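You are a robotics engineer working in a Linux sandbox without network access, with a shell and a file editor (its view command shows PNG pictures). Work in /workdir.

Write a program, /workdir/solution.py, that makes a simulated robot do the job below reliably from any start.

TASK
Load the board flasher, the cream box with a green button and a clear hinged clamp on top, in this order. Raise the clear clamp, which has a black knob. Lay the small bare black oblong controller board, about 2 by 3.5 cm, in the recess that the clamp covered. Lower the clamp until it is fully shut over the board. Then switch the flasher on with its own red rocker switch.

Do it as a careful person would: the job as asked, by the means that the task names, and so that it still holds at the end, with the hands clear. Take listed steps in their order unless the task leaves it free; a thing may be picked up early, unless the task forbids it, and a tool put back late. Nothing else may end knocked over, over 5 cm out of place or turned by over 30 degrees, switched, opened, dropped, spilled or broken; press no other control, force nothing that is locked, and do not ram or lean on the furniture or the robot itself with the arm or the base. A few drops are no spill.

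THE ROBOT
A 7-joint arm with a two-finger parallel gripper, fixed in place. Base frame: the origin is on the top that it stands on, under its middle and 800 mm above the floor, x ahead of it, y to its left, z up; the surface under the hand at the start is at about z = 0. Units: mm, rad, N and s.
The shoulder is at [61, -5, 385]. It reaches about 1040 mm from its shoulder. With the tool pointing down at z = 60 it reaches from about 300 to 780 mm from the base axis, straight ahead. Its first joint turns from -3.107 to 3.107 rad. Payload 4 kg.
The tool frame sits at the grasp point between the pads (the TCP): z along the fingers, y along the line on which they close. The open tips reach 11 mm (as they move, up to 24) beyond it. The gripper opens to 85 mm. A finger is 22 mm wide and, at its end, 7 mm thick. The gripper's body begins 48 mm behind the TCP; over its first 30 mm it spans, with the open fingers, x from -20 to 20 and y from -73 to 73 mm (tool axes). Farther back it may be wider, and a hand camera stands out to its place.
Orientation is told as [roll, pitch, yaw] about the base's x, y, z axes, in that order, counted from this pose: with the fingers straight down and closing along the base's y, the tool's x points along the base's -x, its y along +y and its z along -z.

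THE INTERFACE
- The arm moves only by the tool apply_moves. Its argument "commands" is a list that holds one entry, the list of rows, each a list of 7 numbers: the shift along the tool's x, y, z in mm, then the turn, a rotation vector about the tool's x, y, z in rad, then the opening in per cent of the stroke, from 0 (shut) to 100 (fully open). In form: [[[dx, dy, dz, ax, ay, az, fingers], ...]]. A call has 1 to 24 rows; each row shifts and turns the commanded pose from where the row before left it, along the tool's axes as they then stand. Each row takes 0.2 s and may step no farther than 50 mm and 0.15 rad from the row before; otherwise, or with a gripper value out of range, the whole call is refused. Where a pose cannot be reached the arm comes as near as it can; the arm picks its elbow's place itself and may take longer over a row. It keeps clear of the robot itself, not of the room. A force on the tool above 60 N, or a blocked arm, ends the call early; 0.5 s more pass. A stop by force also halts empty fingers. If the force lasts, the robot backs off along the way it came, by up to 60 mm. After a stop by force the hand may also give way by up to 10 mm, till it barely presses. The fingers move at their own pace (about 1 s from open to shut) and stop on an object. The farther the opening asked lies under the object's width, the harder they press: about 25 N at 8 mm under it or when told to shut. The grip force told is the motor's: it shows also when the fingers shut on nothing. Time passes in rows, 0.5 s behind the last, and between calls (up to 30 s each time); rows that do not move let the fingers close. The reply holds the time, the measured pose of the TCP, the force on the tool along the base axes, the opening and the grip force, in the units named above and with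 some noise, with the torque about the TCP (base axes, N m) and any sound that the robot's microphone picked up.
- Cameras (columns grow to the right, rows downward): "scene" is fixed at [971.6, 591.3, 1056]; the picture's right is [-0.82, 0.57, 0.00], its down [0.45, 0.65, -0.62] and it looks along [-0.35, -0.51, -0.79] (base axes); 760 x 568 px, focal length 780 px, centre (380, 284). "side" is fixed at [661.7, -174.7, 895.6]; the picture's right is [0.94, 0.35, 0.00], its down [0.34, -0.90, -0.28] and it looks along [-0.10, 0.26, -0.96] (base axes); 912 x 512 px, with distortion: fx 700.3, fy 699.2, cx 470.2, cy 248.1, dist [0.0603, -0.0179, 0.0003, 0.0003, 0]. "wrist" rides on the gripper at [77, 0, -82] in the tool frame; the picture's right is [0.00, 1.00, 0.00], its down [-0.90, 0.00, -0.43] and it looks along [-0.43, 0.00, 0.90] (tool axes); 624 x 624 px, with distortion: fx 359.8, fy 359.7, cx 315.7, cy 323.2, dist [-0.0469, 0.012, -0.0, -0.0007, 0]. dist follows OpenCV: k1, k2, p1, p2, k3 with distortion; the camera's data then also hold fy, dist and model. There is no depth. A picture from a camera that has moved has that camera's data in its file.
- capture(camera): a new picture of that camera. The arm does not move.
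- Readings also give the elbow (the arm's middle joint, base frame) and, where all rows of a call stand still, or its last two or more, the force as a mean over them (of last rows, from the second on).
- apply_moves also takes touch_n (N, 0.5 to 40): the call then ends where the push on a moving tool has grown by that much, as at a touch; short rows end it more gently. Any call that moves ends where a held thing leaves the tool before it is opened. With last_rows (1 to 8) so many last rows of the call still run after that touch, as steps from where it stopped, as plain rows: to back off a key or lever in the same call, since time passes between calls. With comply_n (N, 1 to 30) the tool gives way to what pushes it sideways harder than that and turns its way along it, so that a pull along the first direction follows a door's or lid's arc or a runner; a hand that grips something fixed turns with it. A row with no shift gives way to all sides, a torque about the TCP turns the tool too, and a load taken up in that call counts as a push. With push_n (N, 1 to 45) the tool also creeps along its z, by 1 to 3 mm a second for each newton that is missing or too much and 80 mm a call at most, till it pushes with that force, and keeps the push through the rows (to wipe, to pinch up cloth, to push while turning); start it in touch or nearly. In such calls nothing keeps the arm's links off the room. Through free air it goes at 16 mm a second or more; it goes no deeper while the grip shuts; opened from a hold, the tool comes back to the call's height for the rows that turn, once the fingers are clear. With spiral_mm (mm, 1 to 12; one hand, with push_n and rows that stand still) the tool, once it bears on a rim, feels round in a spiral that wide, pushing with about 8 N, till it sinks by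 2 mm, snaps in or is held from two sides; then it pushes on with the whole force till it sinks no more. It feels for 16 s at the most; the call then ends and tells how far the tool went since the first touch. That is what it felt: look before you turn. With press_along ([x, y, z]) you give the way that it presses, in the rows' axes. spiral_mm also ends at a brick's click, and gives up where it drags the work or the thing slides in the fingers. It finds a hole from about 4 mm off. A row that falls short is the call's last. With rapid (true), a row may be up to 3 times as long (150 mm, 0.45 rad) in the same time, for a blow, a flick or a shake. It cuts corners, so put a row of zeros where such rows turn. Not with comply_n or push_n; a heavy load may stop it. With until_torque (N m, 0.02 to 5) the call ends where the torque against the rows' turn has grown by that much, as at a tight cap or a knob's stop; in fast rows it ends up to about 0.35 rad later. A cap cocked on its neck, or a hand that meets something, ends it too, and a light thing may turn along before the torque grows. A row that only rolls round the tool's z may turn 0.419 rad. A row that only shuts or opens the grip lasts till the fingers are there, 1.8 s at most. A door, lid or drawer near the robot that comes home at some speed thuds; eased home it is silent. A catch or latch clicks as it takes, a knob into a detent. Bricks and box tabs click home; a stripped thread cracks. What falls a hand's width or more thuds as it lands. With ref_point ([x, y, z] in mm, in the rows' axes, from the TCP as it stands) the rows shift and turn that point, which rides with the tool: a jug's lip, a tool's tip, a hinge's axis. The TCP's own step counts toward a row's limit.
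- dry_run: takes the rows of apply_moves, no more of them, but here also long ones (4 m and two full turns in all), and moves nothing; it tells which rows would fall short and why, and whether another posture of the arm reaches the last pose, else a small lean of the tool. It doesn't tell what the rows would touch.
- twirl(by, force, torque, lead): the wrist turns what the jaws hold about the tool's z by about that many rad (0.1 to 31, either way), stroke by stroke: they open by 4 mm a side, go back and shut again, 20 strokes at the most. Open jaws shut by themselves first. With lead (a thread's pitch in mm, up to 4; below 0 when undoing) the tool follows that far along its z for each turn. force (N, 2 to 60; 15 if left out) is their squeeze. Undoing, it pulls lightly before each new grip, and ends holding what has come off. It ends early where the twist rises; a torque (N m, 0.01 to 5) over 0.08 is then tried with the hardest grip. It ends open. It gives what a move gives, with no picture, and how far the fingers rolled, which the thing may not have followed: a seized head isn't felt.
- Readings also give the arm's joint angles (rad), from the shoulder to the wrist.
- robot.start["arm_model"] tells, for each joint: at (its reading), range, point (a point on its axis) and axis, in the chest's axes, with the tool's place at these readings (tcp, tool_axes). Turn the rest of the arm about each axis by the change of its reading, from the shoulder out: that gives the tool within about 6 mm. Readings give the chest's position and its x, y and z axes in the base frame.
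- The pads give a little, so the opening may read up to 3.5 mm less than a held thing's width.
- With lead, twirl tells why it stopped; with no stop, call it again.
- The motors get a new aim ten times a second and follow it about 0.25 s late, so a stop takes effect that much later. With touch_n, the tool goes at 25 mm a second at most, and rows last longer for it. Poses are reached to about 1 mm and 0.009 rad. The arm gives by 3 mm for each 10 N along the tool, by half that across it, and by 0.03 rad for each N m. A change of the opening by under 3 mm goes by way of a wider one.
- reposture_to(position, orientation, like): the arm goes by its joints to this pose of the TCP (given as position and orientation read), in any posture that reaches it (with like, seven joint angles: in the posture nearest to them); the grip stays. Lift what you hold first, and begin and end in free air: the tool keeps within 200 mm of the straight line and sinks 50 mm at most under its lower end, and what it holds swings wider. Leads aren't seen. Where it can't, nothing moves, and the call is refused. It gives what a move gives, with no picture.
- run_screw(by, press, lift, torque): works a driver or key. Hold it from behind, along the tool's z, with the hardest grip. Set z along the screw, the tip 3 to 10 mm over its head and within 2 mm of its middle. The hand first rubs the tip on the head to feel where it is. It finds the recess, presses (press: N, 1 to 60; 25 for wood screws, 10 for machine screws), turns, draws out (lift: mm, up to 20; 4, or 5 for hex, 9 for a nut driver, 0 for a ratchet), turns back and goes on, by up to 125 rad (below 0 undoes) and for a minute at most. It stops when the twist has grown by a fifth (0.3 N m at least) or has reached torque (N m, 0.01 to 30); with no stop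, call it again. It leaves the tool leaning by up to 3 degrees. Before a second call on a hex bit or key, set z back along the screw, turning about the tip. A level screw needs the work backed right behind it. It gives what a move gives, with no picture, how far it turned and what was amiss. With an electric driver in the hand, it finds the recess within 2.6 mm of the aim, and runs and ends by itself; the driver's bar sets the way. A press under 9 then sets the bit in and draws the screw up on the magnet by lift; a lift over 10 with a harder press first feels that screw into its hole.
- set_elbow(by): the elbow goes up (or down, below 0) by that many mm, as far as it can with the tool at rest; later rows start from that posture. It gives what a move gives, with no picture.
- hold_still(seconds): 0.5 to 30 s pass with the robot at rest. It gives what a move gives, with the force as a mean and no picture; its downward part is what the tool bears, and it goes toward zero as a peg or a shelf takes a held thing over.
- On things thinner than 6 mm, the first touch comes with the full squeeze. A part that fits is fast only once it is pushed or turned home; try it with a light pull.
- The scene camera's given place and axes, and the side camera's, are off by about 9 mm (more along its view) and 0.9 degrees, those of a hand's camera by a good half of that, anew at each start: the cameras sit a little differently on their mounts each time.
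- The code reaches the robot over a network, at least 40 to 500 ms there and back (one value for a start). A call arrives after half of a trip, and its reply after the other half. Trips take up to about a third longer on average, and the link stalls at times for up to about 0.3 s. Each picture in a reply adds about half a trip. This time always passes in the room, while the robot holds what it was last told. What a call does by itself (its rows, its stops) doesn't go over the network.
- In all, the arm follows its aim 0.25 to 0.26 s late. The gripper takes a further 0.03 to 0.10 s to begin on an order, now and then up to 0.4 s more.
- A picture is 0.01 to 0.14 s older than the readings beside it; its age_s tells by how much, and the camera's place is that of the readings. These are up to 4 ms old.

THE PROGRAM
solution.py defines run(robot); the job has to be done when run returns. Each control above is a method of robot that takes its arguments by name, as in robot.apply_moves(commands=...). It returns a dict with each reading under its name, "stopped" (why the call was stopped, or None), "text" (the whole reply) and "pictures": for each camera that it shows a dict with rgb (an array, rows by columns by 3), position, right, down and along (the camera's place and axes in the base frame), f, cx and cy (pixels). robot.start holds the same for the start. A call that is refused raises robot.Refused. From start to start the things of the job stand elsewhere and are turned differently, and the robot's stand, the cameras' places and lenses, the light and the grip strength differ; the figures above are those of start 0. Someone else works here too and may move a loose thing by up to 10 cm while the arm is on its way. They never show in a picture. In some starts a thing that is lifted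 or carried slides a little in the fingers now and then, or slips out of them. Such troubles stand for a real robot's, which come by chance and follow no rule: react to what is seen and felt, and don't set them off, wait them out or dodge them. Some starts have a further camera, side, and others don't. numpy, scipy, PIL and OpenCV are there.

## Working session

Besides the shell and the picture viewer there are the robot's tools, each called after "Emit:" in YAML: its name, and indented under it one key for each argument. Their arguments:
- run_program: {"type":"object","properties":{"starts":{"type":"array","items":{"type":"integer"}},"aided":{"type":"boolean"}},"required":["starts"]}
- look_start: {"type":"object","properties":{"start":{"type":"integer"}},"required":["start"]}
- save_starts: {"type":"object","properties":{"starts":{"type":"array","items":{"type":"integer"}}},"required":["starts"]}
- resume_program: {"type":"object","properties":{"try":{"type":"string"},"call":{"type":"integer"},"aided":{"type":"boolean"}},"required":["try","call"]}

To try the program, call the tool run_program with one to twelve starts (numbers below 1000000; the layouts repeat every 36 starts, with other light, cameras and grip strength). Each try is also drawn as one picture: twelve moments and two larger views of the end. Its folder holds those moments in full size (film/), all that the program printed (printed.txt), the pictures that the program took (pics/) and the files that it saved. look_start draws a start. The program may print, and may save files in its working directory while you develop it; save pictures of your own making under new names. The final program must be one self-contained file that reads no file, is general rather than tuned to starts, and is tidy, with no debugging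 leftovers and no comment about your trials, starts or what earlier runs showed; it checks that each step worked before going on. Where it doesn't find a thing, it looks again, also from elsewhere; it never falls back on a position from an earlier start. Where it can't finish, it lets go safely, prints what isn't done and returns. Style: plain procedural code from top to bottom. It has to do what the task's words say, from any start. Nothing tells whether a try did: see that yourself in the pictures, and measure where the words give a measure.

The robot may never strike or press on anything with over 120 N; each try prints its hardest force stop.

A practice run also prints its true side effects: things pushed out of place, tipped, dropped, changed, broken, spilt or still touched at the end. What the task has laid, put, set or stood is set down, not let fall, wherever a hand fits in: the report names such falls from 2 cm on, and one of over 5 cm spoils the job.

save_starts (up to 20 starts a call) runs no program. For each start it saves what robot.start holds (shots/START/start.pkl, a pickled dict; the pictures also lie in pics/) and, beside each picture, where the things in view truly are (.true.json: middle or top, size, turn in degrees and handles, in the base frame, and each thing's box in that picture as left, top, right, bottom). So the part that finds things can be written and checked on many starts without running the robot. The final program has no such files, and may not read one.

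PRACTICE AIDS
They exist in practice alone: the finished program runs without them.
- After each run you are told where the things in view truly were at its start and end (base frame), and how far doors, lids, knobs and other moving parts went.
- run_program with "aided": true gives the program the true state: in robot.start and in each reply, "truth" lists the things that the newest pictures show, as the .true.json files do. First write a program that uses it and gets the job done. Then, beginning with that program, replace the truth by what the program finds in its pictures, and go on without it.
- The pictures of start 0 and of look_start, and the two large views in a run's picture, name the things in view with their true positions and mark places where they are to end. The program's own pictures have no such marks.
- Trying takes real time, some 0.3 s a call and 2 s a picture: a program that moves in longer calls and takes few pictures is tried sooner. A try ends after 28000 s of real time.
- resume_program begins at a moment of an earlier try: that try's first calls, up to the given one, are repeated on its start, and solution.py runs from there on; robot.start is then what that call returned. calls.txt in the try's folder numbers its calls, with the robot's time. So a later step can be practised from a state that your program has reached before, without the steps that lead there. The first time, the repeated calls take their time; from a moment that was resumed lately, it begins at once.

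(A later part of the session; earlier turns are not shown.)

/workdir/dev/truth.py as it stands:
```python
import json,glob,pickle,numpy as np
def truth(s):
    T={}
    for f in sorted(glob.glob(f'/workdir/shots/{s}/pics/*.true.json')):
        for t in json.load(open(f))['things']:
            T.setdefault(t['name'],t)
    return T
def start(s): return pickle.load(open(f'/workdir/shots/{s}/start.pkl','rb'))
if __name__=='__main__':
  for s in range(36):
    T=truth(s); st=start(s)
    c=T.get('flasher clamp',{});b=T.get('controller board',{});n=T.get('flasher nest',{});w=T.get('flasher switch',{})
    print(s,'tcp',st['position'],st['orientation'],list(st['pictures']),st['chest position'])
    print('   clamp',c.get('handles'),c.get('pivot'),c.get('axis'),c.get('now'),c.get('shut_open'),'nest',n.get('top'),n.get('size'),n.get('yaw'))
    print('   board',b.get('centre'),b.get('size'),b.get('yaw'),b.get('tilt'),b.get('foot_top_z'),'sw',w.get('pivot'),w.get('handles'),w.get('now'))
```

View /workdir/dev/m0.png

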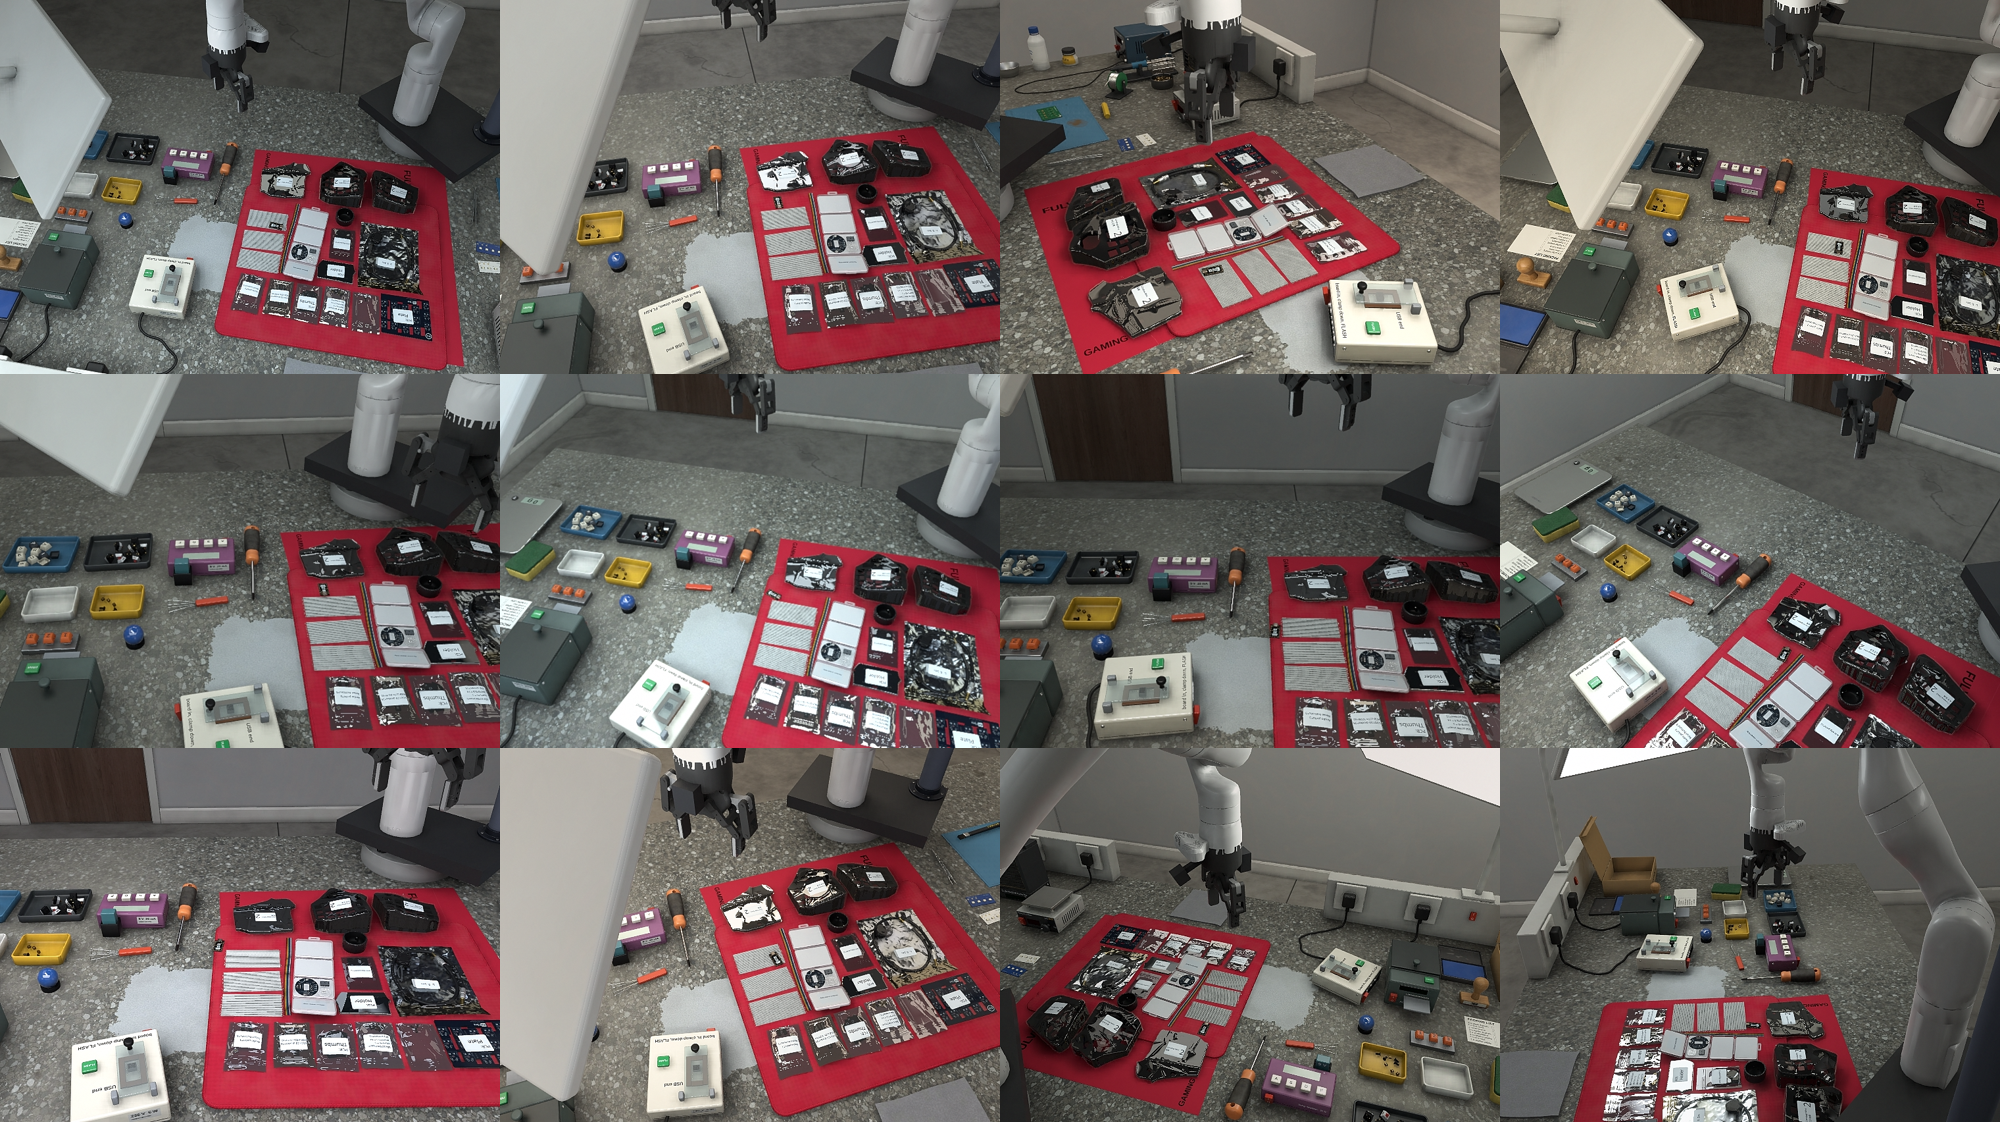

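View /workdir/dev/m1.png

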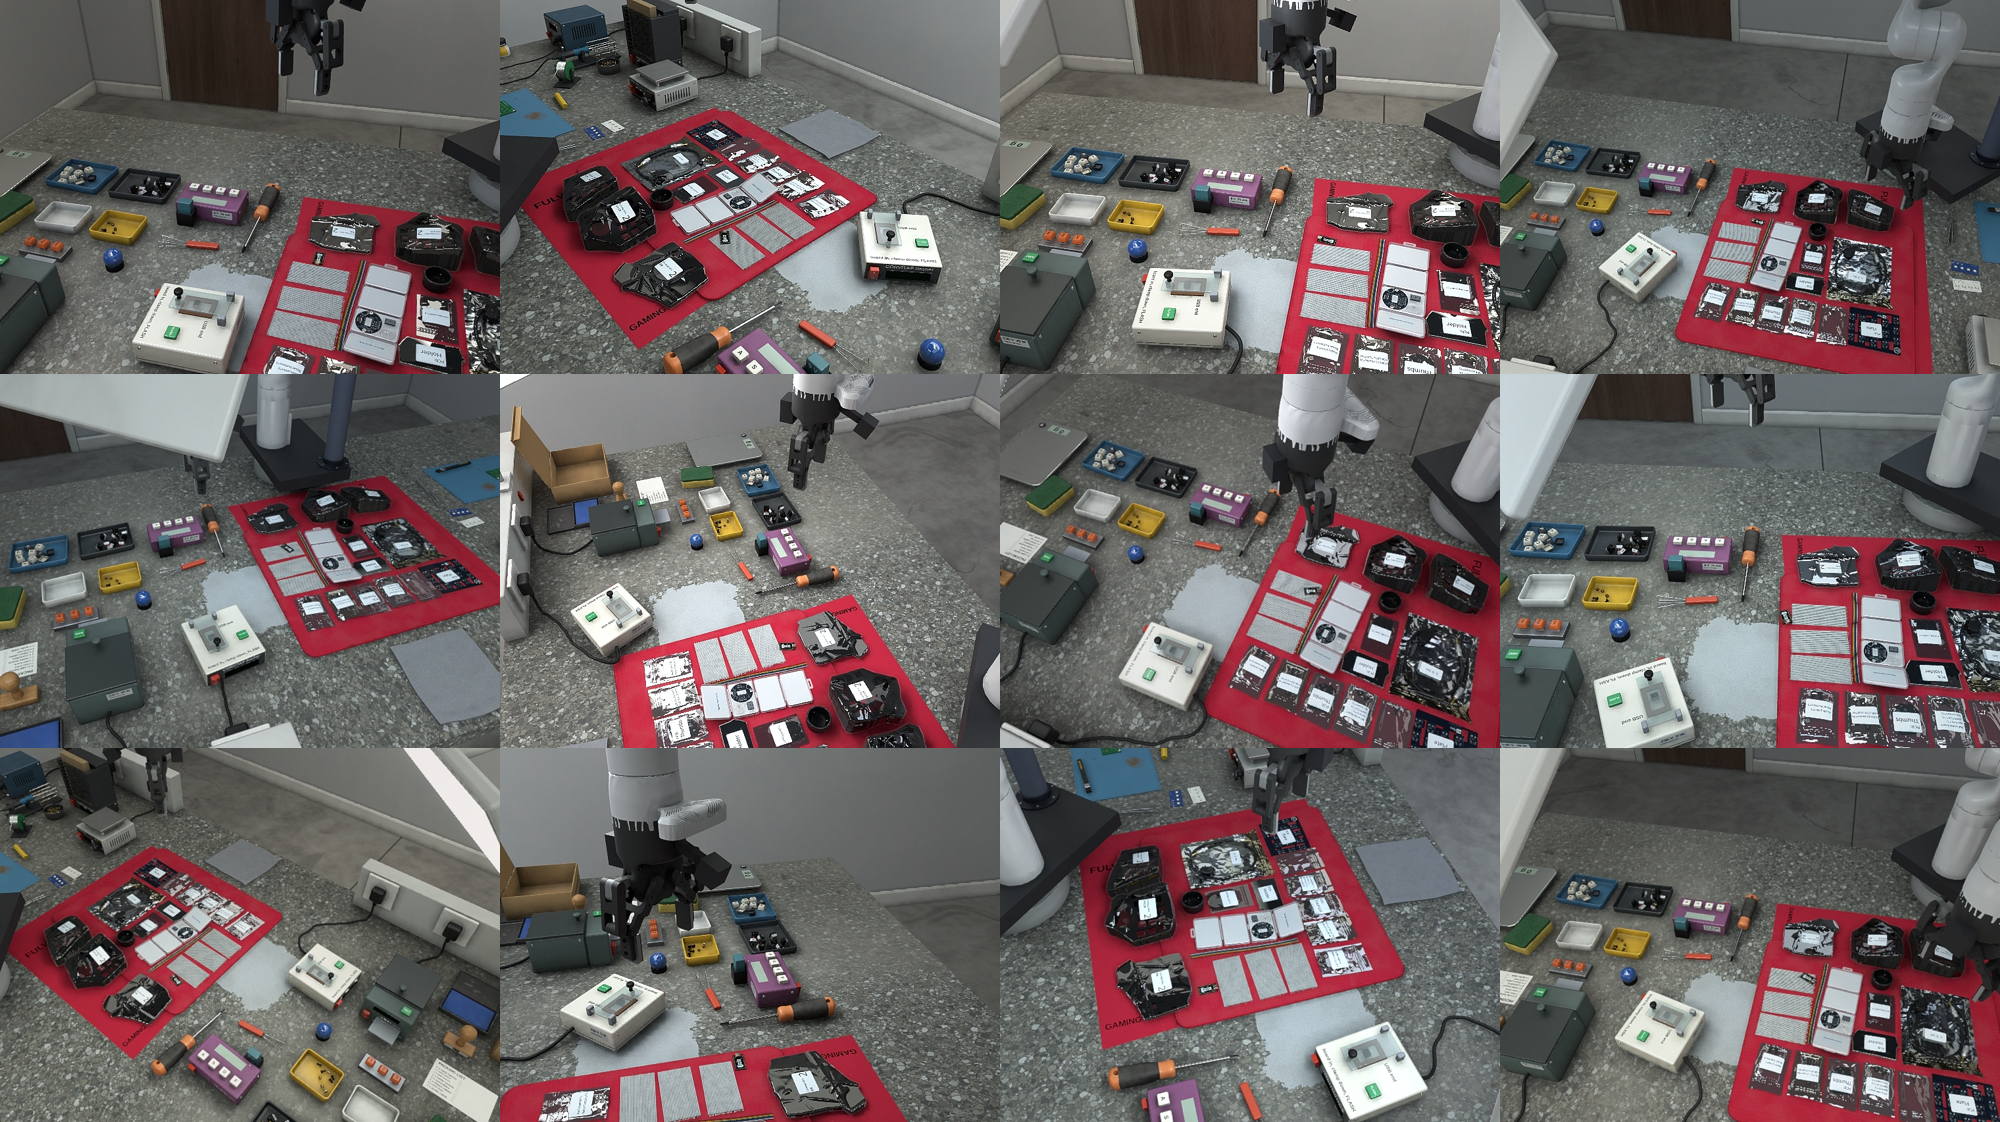

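View /workdir/dev/m2.png

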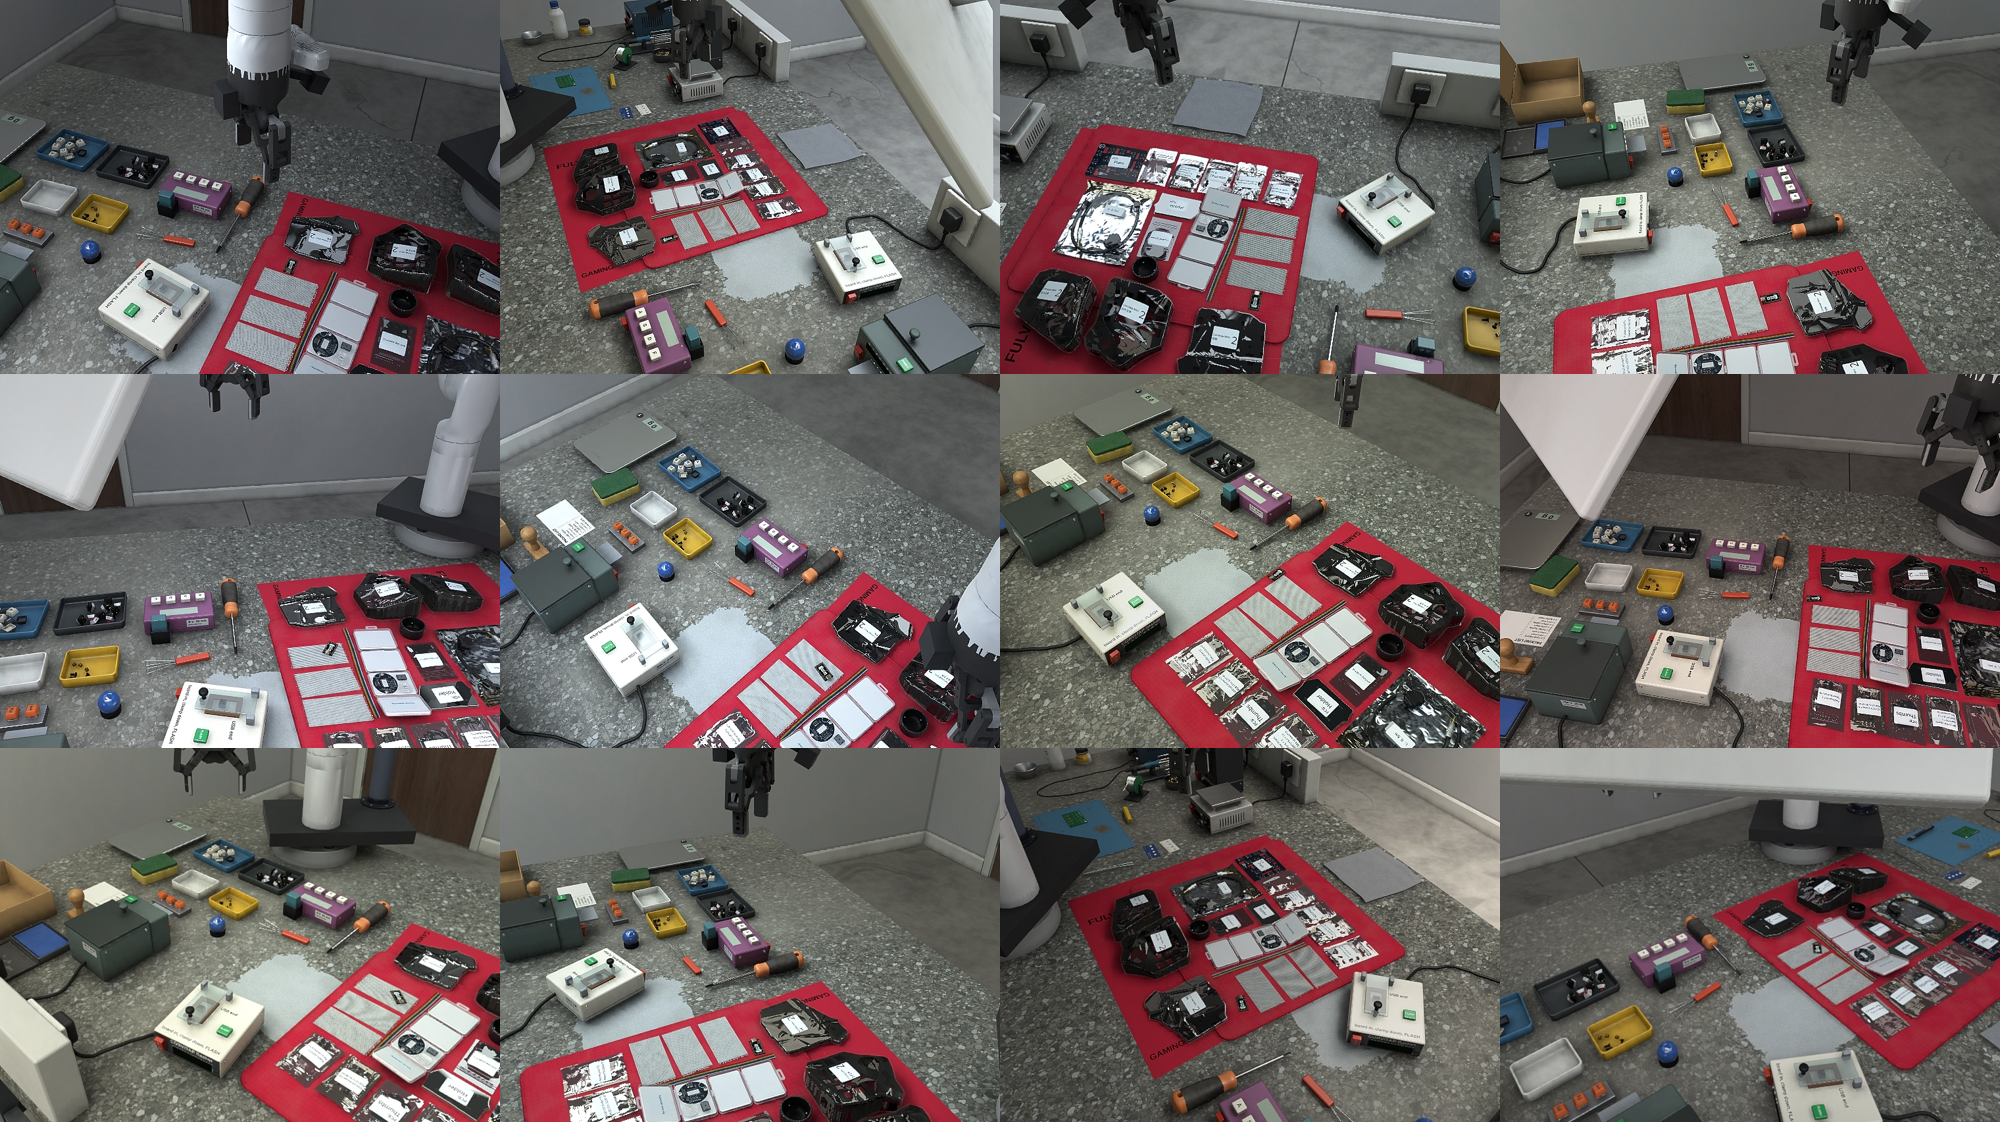

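```bash
cd /workdir; cat > dev/kin.py <<'E'
import numpy as np
from scipy.spatial.transform import Rotation as Rot
def fk(model,chest,q):
    R=np.eye(3);t=np.zeros(3);pts=[];axs=[]
    for p,a,q0,qi in zip(model['point'],model['axis'],model['at'],q):
        p=np.array(p);a=np.array(a,float);a/=np.linalg.norm(a)
        pts.append(R@p+t+chest);axs.append(R@a)
        Ri=Rot.from_rotvec(a*(qi-q0)).as_matrix()
        t=R@(p-Ri@p)+t;R=R@Ri
    return R@np.array(model['tcp'])+t+chest,R@np.array(model['tool_axes']).T,np.array(pts),np.array(axs)
if __name__=='__main__':
    import truth
    for s in range(0,36,3):
        st=truth.start(s);print(s,st['joint angles'],st['elbow'])
    st=truth.start(0);m=st['arm_model'];c=np.array(st['chest position'])
    np.set_printoptions(precision=2,suppress=True)
    for x in fk(m,c,np.zeros(7)):print(x)
    print(fk(m,c,[0,1,0,1,0,np.pi-2,0])[:2])
E
cd dev; python3 kin.py
python3 - <<'E'
from PIL import Image
import truth,json
M=Image.new('RGB',(1500,1000))
for i,(s,c) in enumerate([(6,'scene'),(2,'scene'),(13,'scene'),(21,'scene'),(12,'scene'),(32,'scene')]):
    t=[t for t in json.load(open(f'../shots/{s}/pics/000_{c}.true.json'))['things'] if t['name']=='flasher clamp'][0]
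    b=t['box'];x=(b[0]+b[2])//2;y=(b[1]+b[3])//2+20
    M.paste(Image.open(f'../shots/{s}/pics/000_{c}.png').crop((x-110,y-110,x+110,y+110)).resize((500,500),Image.LANCZOS),((i%3)*500,(i//3)*500))
M.save('z.png')
E
```

```text
0 [0.157, 0.585, 0.759, 1.548, -0.422, 1.18, -2.459] [291.1, 28.7, 732.6]
3 [0.265, 0.511, 0.888, 1.543, -0.408, 1.283, -2.463] [267.3, 46.3, 749.1]
6 [0.503, 0.415, 0.906, 1.642, -0.342, 1.251, -2.672] [216.5, 77.9, 766.9]
9 [0.382, 0.651, 0.911, 1.47, -0.524, 1.278, -2.56] [304.0, 92.2, 714.5]
12 [0.396, 0.559, 0.915, 1.567, -0.459, 1.244, -2.546] [272.5, 82.9, 738.6]
15 [0.379, 0.403, -0.323, 1.763, 0.148, 1.0, 2.384] [212.3, 53.7, 770.6]
18 [-0.428, 0.733, -1.049, 1.503, 0.649, 1.283, 2.445] [308.8, -120.7, 701.5]
21 [-0.36, 0.737, -0.932, 1.562, 0.627, 1.166, 2.44] [319.3, -103.0, 698.9]
24 [0.403, 0.717, 0.873, 1.513, -0.576, 1.182, -2.573] [318.9, 103.1, 699.2]
27 [-0.237, 0.517, 0.442, 1.489, -0.229, 1.189, -2.426] [261.4, -53.8, 748.4]
30 [-0.178, 0.595, 0.52, 1.571, -0.325, 1.063, -2.36] [293.1, -48.5, 733.6]
33 [0.241, 0.565, 0.846, 1.485, -0.431, 1.285, -2.492] [281.7, 46.9, 738.1]
[  60.11    1.33 1429.54]
[[-1. -0.  0.]
 [ 0. -1. -0.]
 [ 0. -0.  1.]]
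[[  60.      0.    256.5 ]
 [  59.96   -5.36  384.8 ]
 [  59.98  -11.71  595.27]
 [  59.97   -5.36  805.61]
 [  59.97    1.03 1014.11]
 [  59.99    1.1  1120.04]
 [  60.04    1.33 1287.44]]
[[ 0.  0.  1.]
 [-0.  1.  0.]
 [-0. -0. -1.]
 [-0.  1.  0.]
 [-0.  0. -1.]
 [ 0.  1.  0.]
 [-0.  0. -1.]]
(array([699.85,   1.37, 171.79]), array([[ 1.,  0., -0.],
       [ 0., -1., -0.],
       [-0.,  0., -1.]]))
```

View /workdir/dev/z.png

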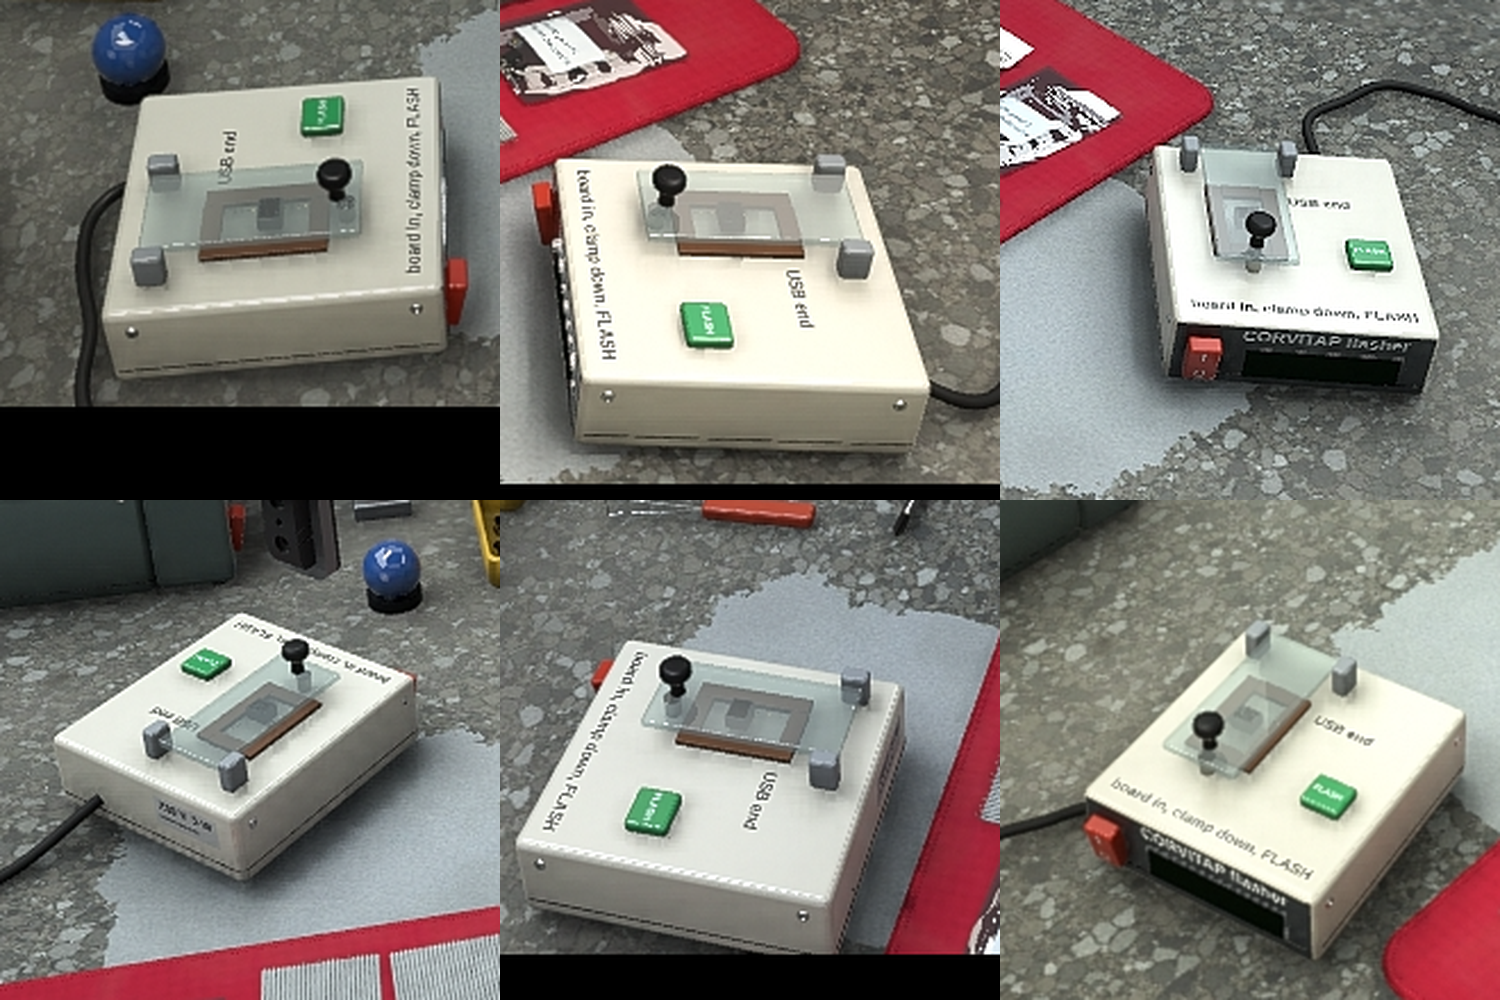

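```bash
cd /workdir; cat > dev/lib0.py <<'E'
import numpy as np, pickle, cv2
from scipy.spatial.transform import Rotation as Rot
np.set_printoptions(precision=2,suppress=True,linewidth=160)
DOWN=np.diag([-1.,1,-1])
S={}
def rv(v): return Rot.from_rotvec(v).as_matrix()
def pose(r=None):
    r=r or S['r']
    return np.array(r['position'],float),Rot.from_euler('xyz',r['orientation']).as_matrix()@DOWN
def rpy(R): return Rot.from_matrix(R@DOWN).as_euler('xyz').tolist()
def ori(yaw,lean=0,az=0): return rv(np.array([np.sin(az),-np.cos(az),0])*lean)@rv([0,0,yaw])@DOWN
def note(r,tag=''):
    S['r']=r
    print(tag,'t',r['t'],r['position'],r['orientation'],'F',r['contact_force'],'w',r['grip_width'],r['gripper_force'],'q',r['joint angles'],r['stopped'],list(r.get('pictures',{})))
    return r
def rows_for(way,grip,step=45,turn=.14):
    p,R=pose();rows=[]
    for p1,R1 in way:
        w=Rot.from_matrix(R.T@R1).as_rotvec()
        n=int(max(1,np.ceil(np.linalg.norm(p1-p)/step),np.ceil(np.linalg.norm(w)/turn)))
        d=(p1-p)/n
        for i in range(n):
            rows.append([*(R.T@d),*(w/n),grip]);R=R@rv(w/n)
        p=np.array(p1,float)
    return [[float(x) for x in r] for r in rows]
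def go(p,R,grip,step=45,turn=.14,hold=0,**k):
    return path([(np.array(p,float),R)],grip,step,turn,hold,**k)
def path(way,grip,step=45,turn=.14,hold=0,**k):
    rows=rows_for(way,grip,step,turn)+[[0,0,0,0,0,0,grip]]*hold
    for i in range(0,len(rows),24):
        r=note(S['robot'].apply_moves(commands=[rows[i:i+24]],**k),'go')
        if r['stopped']:break
    return r
def repost(p,R,like=None):
    k={} if like is None else {'like':[float(x) for x in like]}
    return note(S['robot'].reposture_to(position=[float(x) for x in p],orientation=rpy(R),**k),'repost')
def keep(name,r=None):
    pickle.dump(r or S['r'],open(name+'.pkl','wb'))
def things(r):
    t=r['truth']
    if isinstance(t,dict): t=t.get('things',t)
    return {x['name']:x for x in t}
def campose(target,dist,R):
    return np.array(target)-R@(np.array([77,0,-82.])+dist*np.array([-.43,0,.903]))
E
cat dev/lib0.py > solution.py; cat >> solution.py <<'E'
def run(robot):
    S['robot']=robot;note(robot.start)
    print(type(robot.start['truth']))
    T=things(robot.start)
    n=np.array(T['flasher nest']['top']);b=np.array(T['controller board']['centre'])
    R=ori(np.pi)
    repost([600,0,250],R,[0,.7,0,1.3,0,1.1,0])
    print(S['r']['text'])
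    for i,(yaw,lean,d) in enumerate([(np.pi,.43,260),(np.pi,.43,170),(np.pi/2,.2,190),(.3,0,190),(np.pi/2,.2,260),(np.pi,.4,260),(-np.pi/2,.2,190)]):
        R=ori(yaw,lean)
        p=campose(n,d,R);print('aim',p)
        go(p,R,100)
        if i==0:print(S['r']['text'])
        r=robot.capture(camera='wrist');keep(f'f{i}',r)
    print(r['text'],r.keys(),r['truth'])
    go([650,0,200],ori(np.pi),100)
    for i,(yaw,lean,d) in enumerate([(np.pi,.43,250),(np.pi,0,150),(np.pi/2,0,150)]):
        R=ori(yaw,lean)
        p=campose(b,d,R);print('aim',p)
        go(p,R,100)
        r=robot.capture(camera='wrist');keep(f'b{i}',r)
    go(p+[0,0,60],R,0,hold=3);r=robot.capture(camera='wrist');keep(f'shut',r)
    robot.capture(camera='scene')
E
```

```text
(no output)
```

Emit:
run_program:
  starts: [26]
  aided: true

```text
start 26: the program ran to its end; ended at 45 s after 25 calls; force stops 0; side effects: none; picture: runs/003_start26/film.png
truly, at the start (base frame, mm): flasher clamp middle [803.0, -3.0, 57.0], turned to -0.0 degrees (shut 0.0, open 105.0); controller board middle [502.0, -35.0, 7.0], turned -45.0 degrees; flasher nest top [802.0, -3.0, 45.0], turned -90.0 degrees; flasher switch middle [729.0, 22.0, 25.0], turned to -12.0 degrees (shut -12.0, open 12.0); sensor box lid middle [558.0, 165.0, 18.0], turned to 160.1 degrees (shut 0.0, open 182.0); wrapped holder board middle [487.0, 211.0, 7.0], turned -45.0 degrees; sensor lens middle [514.0, 153.0, 12.0], turned -51.0 degrees; sensor chip middle [498.0, 140.0, 12.0], turned -50.0 degrees; desk mat middle [477.0, 194.0, 3.0], turned -45.0 degrees; round sensor board middle [524.0, 123.0, 11.0], turned -51.0 degrees; sensor box middle [516.0, 131.0, 9.0], turned -51.0 degrees; bag of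 rubber pads middle [426.0, 164.0, 7.0], turned -45.0 degrees; bag of screws middle [545.0, 276.0, 9.0], turned -45.0 degrees; controller box lid middle [477.0, 100.0, 8.0], turned to 180.3 degrees (shut 0.0, open 182.0); flattened mat sleeve middle [413.0, 154.0, 0.0], turned -45.0 degrees; bag of thumb boards middle [591.0, 234.0, 7.0], turned -45.0 degrees
truly, at the end (base frame, mm): flasher clamp middle [803.0, -3.0, 57.0], turned to -0.0 degrees (shut 0.0, open 105.0); controller board middle [502.0, -35.0, 7.0], turned -45.0 degrees; flasher nest top [802.0, -3.0, 45.0], turned -90.0 degrees; flasher switch middle [729.0, 22.0, 25.0], turned to -12.0 degrees (shut -12.0, open 12.0); cable middle [521.0, 10.0, 6.0], turned to -0.0 degrees (shut -55.0, open 55.0); white ribbon cable middle [538.0, -7.0, 6.0], turned -45.0 degrees; cable middle [504.0, 28.0, 6.0], turned to -0.0 degrees (shut -55.0, open 55.0); cable middle [556.0, -25.0, 6.0], turned to 0.0 degrees (shut -55.0, open 55.0); cable middle [470.0, 36.0, 5.0], turned to 0.0 degrees (shut -55.0, open 55.0); cable middle [448.0, 17.0, 5.0], turned to 0.0 degrees (shut -55.0, open 55.0); cable middle [493.0, 54.0, 5.0], turned to 0.0 degrees (shut -55.0, open 55.0); rainbow ribbon cable middle [516.0, 72.0, 5.0], turned -45.0 degrees; wrapped base plate middle [416.0, -76.0, 9.0], turned -45.0 degrees; cable middle [565.0, 52.0, 6.0], turned to -0.0 degrees (shut -55.0, open 55.0); white ribbon cable middle [583.0, 36.0, 6.0], turned -45.0 degrees; cable middle [547.0, 70.0, 6.0], turned to -0.0 degrees (shut -55.0, open 55.0)
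truly, parts that move: flasher clamp turns from 0 (shut) to 105 (open) degrees: -0 at the start, -0 to -0 on the way, -0 at the end; flasher switch turns from -12 (shut) to 12 (open) degrees: -12 at the start, -12 to -12 on the way, -12 at the end; sensor box lid turns from 0 (shut) to 182 (open) degrees: 160.1 at the start, 160.1 to 160.1 on the way, 160.1 at the end; controller box lid turns from 0 (shut) to 182 (open) degrees: 180.3 at the start, 180.3 to 180.3 on the way, 180.3 at the end; cable turns from -55 (shut) to 55 (open) degrees: 0 at the start, 0 to 0 on the way, 0 at the end; cable turns from -55 (shut) to 55 (open) degrees: 0 at the start, 0 to 0 on the way, 0 at the end; cable turns from -55 (shut) to 55 (open) degrees: -0 at the start, -0 to -0 on the way, -0 at the end; cable turns from -55 (shut) to 55 (open) degrees: 0 at the start, 0 to 0 on the way, 0 at the end
.0, -23.0, 31.0], 'size': [120.0, 130.0, 61.0], 'yaw': -90.0, 'tilt': 0, 'foot_top_z': [0.0, 61.0]}, {'name': 'cable', 'centre': [641.0, 56.0, 6.0], 'moves': 'turns', 'axis': [0.72, 0.69, 0.0], 'pivot': [632.0, 66.0, 6.0], 'now': 0.0, 'shut_open': [-55.0, 55.0]}, {'name': 'bag of audio jacks', 'centre': [682.0, 139.0, 8.0], 'size': [68.0, 96.0, 7.0], 'yaw': -45.0, 'tilt': 0, 'foot_top_z': [5.0, 11.0]}, {'name': 'board flasher cord', 'centre': [948.0, 55.0, 9.0], 'corners': [[1030.0, 140.0, 29.0], [1030.0, 139.0, 36.0], [862.0, -53.0, 20.0], [888.0, -59.0, 9.0]], 'top_z': 58.0}, {'name': 'white ribbon cable', 'centre': [624.0, 75.0, 6.0], 'size': [26.0, 51.0, 2.0], 'yaw': -45.0, 'tilt': 0, 'foot_top_z': [5.0, 7.0]}, {'name': 'cable', 'centre': [601.0, 18.0, 6.0], 'moves': 'turns', 'axis': [0.69, 0.73, 0.0], 'pivot': [592.0, 27.0, 6.0], 'now': 0.0, 'shut_open': [-55.0, 55.0]}, {'name': 'trackball',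 'centre': [820.0, -198.0, 21.0], 'size': [34.0, 34.0, 34.0], 'yaw': -45.0, 'tilt': 0, 'foot_top_z': [4.0, 38.0]}, {'name': 'cable', 'centre': [607.0, 92.0, 6.0], 'moves': 'turns', 'axis': [0.72, 0.69, 0.0], 'pivot': [615.0, 84.0, 6.0], 'now': -0.0, 'shut_open': [-55.0, 55.0]}, {'name': 'white ribbon cable', 'centre': [583.0, 36.0, 6.0], 'size': [26.0, 51.0, 2.0], 'yaw': -45.0, 'tilt': 0, 'foot_top_z': [5.0, 7.0]}, {'name': 'ball rest ring', 'centre': [820.0, -198.0, 4.0], 'size': [32.0, 32.0, 8.0], 'yaw': -45.0, 'tilt': 0, 'foot_top_z': [0.0, 8.0]}, {'name': 'label printer switch', 'centre': [919.0, -173.0, 31.0], 'handles': [[916.0, -176.0, 30.0]], 'moves': 'turns', 'axis': [-0.71, 0.71, 0.0], 'pivot': [919.0, -173.0, 31.0], 'now': -12.0, 'shut_open': [-12.0, 12.0]}]
go t 33.9 [649.9, -0.4, 200.5] [0.002, 0.007, 3.136] F [-0.2, 0.5, 0.0] w 85.0 0.0 q [0.086, 0.845, 0.173, 1.246, -0.145, 1.056, 0.096] None []
aim [469.8  -35.   150.38]
go t 36.1 [468.8, -35.1, 150.3] [0.0, 0.433, -3.142] F [-0.3, -0.5, -0.3] w 85.0 0.1 q [-0.291, 0.579, -0.213, 2.391, -0.232, -0.255, 0.375] None []
aim [489.5  -35.    60.45]
go t 38.2 [489.9, -35.5, 59.9] [-0.002, -0.009, -3.138] F [0.7, -0.1, 0.1] w 85.0 0.0 q [0.005, 0.855, 0.134, 1.909, -0.265, 0.403, 0.332] None []
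aim [502.   -22.5   60.45]
go t 42.0 [502.0, -22.8, 61.4] [-0.001, 0.0, 1.571] F [0.3, -0.3, -0.2] w 85.0 0.0 q [0.293, 0.915, 0.524, 1.894, -0.834, 0.565, -0.777] None []
go t 44.2 [500.5, -22.3, 119.2] [-0.001, 0.0, 1.569] F [-0.1, 0.0, 0.5] w 0.0 25.4 q [0.361, 0.803, 0.627, 1.894, -0.728, 0.686, -0.866] None []
```

```bash
cd /workdir/runs/003_start26; ls . pics film; cut -c1-330 printed.txt | head -70; cat calls.txt | cut -c1-200
```

```text
.:
b0.pkl
b1.pkl
b2.pkl
calls.txt
f0.pkl
f1.pkl
f2.pkl
f3.pkl
f4.pkl
f5.pkl
f6.pkl
film
film.png
pics
printed.txt
shut.pkl
solution.py

film:
00_0s.png
01_8s.png
02_8s.png
03_15s.png
04_23s.png
05_30s.png
06_30s.png
07_36s.png
08_42s.png
09_45s.png
10_45s.png
11_45s.png

pics:
000_scene.json
000_scene.png
000_side.json
000_side.png
000_wrist.json
000_wrist.png
004_wrist.json
004_wrist.png
006_wrist.json
006_wrist.png
009_wrist.json
009_wrist.png
011_wrist.json
011_wrist.png
014_wrist.json
014_wrist.png
016_wrist.json
016_wrist.png
019_wrist.json
019_wrist.png
023_wrist.json
023_wrist.png
025_wrist.json
025_wrist.png
028_wrist.json
028_wrist.png
030_wrist.json
030_wrist.png
031_scene.json
031_scene.png
 t 0.0 [479.3, 201.1, 351.3] [0.0, 0.0, 0.0] F [0.3, 0.0, 0.7] w 85.0 0.1 q [0.019, 0.503, -0.67, 1.491, 0.319, 1.258, 2.414] None ['scene', 'wrist', 'side']
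<class 'list'>
repost t 7.9 [600.3, 0.4, 249.9] [0.002, -0.002, -3.142] F [-0.4, 1.5, -0.5] w 85.0 0.0 q [0.009, 0.682, 0.019, 1.393, -0.012, 1.068, 0.012] None []
t: 7.9
position: [600.3, 0.4, 249.9]
orientation: [0.002, -0.002, -3.142]
contact_force: [-0.4, 1.5, -0.5]
ft_torque: [-0.01, 0.0, 0.01]
grip_width: 85.0
gripper_force: 0.0
joint angles: [0.009, 0.682, 0.019, 1.393, -0.012, 1.068, 0.012]
elbow: [322.6, -1.7, 710.8]
chest position: [0.1, -0.0, 384.9]
chest axes: [[1.0, 0.0, 0.0], [0.0, 1.0, 0.0], [0.0, 0.0, 1.0]]
aim [769.94  -3.   198.38]
go t 9.5 [768.4, -3.0, 198.8] [-0.002, 0.426, -3.141] F [-0.1, -1.2, 1.1] w 85.0 0.5 q [-0.003, 0.866, 0.01, 1.302, -0.026, 0.548, 0.028] None []
t: 9.5
position: [768.4, -3.0, 198.8]
orientation: [-0.002, 0.426, -3.141]
contact_force: [-0.1, -1.2, 1.1]
ft_torque: [0.05, 0.02, 0.0]
grip_width: 85.0
gripper_force: 0.5
joint angles: [-0.003, 0.866, 0.01, 1.302, -0.026, 0.548, 0.028]
elbow: [379.1, -6.2, 657.1]
joints allow a turn about the tool's z of: [3.84, -3.665]
chest position: [0.1, -0.0, 384.9]
chest axes: [[1.0, 0.0, 0.0], [0.0, 1.0, 0.0], [0.0, 0.0, 1.0]]
aim [768.64  -3.   108.37]
go t 11.4 [770.1, -2.3, 108.8] [-0.002, 0.434, -3.142] F [0.1, -0.4, 1.0] w 85.0 0.0 q [-0.005, 1.005, 0.005, 1.342, -0.028, 0.358, 0.033] None []
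aim [784.21  -7.7  132.78]
go t 15.2 [784.7, -9.1, 132.3] [-0.204, 0.002, 1.571] F [-0.2, -0.2, 0.3] w 85.0 0.0 q [0.145, 1.133, 0.433, 0.913, -0.478, 0.969, -1.321] None []
aim [797.51  -4.39 134.57]
go t 19.4 [795.0, -4.0, 133.9] [-0.006, -0.005, 0.304] F [0.6, -0.6, -0.4] w 85.0 0.1 q [0.009, 1.466, 0.688, 0.04, -0.681, 1.637, -2.822] None []
aim [771.65 -37.8  194.73]
go t 22.7 [774.5, -38.5, 195.2] [-0.197, -0.005, 1.571] F [-1.4, 0.4, 0.0] w 85.0 0.0 q [0.136, 1.052, 0.541, 0.906, -0.557, 1.1, -1.244] None []
aim [774.56  -3.   199.27]
go t 26.4 [774.8, -2.7, 199.0] [0.007, 0.394, -3.14] F [0.3, 0.1, 0.0] w 85.0 0.1 q [0.079, 0.894, 0.164, 1.23, -0.206, 0.639, 0.141] None []
aim [784.21   1.7  132.78]
go t 30.3 [784.3, 3.1, 132.9] [0.199, 0.007, -1.572] F [0.2, 0.1, -0.9] w 85.0 0.0 q [-0.066, 1.127, -0.18, 0.885, 0.192, 0.942, 1.475] None []
taken dict_keys(['stopped', 'text', 'taken', 'truth', 'pictures']) [{'name': 'flasher clamp', 'centre': [803.0, -3.0, 57.0], 'handles': [[773.0, -3.0, 71.0]], 'moves': 'turns', 'axis': [0.0, 1.0, 0.0], 'pivot': [844.0, -3.0, 56.0], 'now': -0.0, 'shut_open': [0.0, 105.0]}, {'name': 'controller board', 'centre': [502.0, -35.0, 7.0
go t 33.9 [649.9, -0.4, 200.5] [0.002, 0.007, 3.136] F [-0.2, 0.5, 0.0] w 85.0 0.0 q [0.086, 0.845, 0.173, 1.246, -0.145, 1.056, 0.096] None []
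aim [469.8  -35.   150.38]
go t 36.1 [468.8, -35.1, 150.3] [0.0, 0.433, -3.142] F [-0.3, -0.5, -0.3] w 85.0 0.1 q [-0.291, 0.579, -0.213, 2.391, -0.232, -0.255, 0.375] None []
aim [489.5  -35.    60.45]
go t 38.2 [489.9, -35.5, 59.9] [-0.002, -0.009, -3.138] F [0.7, -0.1, 0.1] w 85.0 0.0 q [0.005, 0.855, 0.134, 1.909, -0.265, 0.403, 0.332] None []
aim [502.   -22.5   60.45]
go t 42.0 [502.0, -22.8, 61.4] [-0.001, 0.0, 1.571] F [0.3, -0.3, -0.2] w 85.0 0.0 q [0.293, 0.915, 0.524, 1.894, -0.834, 0.565, -0.777] None []
go t 44.2 [500.5, -22.3, 119.2] [-0.001, 0.0, 1.569] F [-0.1, 0.0, 0.5] w 0.0 25.4 q [0.361, 0.803, 0.627, 1.894, -0.728, 0.686, -0.866] None []
1 7.9 s reposture_to
2 9.5 s apply_moves
3 9.8 s capture
4 11.4 s apply_moves
5 11.7 s capture
6 15.2 s apply_moves
7 15.6 s capture
8 19.4 s apply_moves
9 19.7 s capture
10 22.7 s apply_moves
11 23.1 s capture
12 26.4 s apply_moves
13 26.8 s capture
14 30.3 s apply_moves
15 30.6 s capture
16 33.9 s apply_moves
17 36.1 s apply_moves
18 36.4 s capture
19 38.2 s apply_moves
20 38.5 s capture
21 42.0 s apply_moves
22 42.3 s capture
23 44.2 s apply_moves
24 44.5 s capture
25 45.0 s capture
```

```bash
cd /workdir; cat > dev/mont.py <<'E'
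import sys,pickle,numpy as np
from PIL import Image
def load(f):
    if f.endswith('.pkl'):
        r=pickle.load(open(f,'rb'));return Image.fromarray(np.array(list(r['pictures'].values())[0]['rgb']))
    return Image.open(f).convert('RGB')
def mont(ims,cols,w,out,h=None):
    h=h or w
    M=Image.new('RGB',(cols*w,((len(ims)+cols-1)//cols)*h))
    for i,im in enumerate(ims):
        k=min(w/im.width,h/im.height)
        M.paste(im.resize((int(im.width*k),int(im.height*k)),Image.LANCZOS),((i%cols)*w,(i//cols)*h))
    M.save(out)
if __name__=='__main__':
    mont([load(f) for f in sys.argv[3:]],int(sys.argv[1]),int(sys.argv[2]),'/workdir/dev/z.png')
E
cd runs/003_start26; python3 ../../dev/mont.py 3 624 f0.pkl f1.pkl f2.pkl f3.pkl b1.pkl shut.pkl
```

```text
(no output)
```

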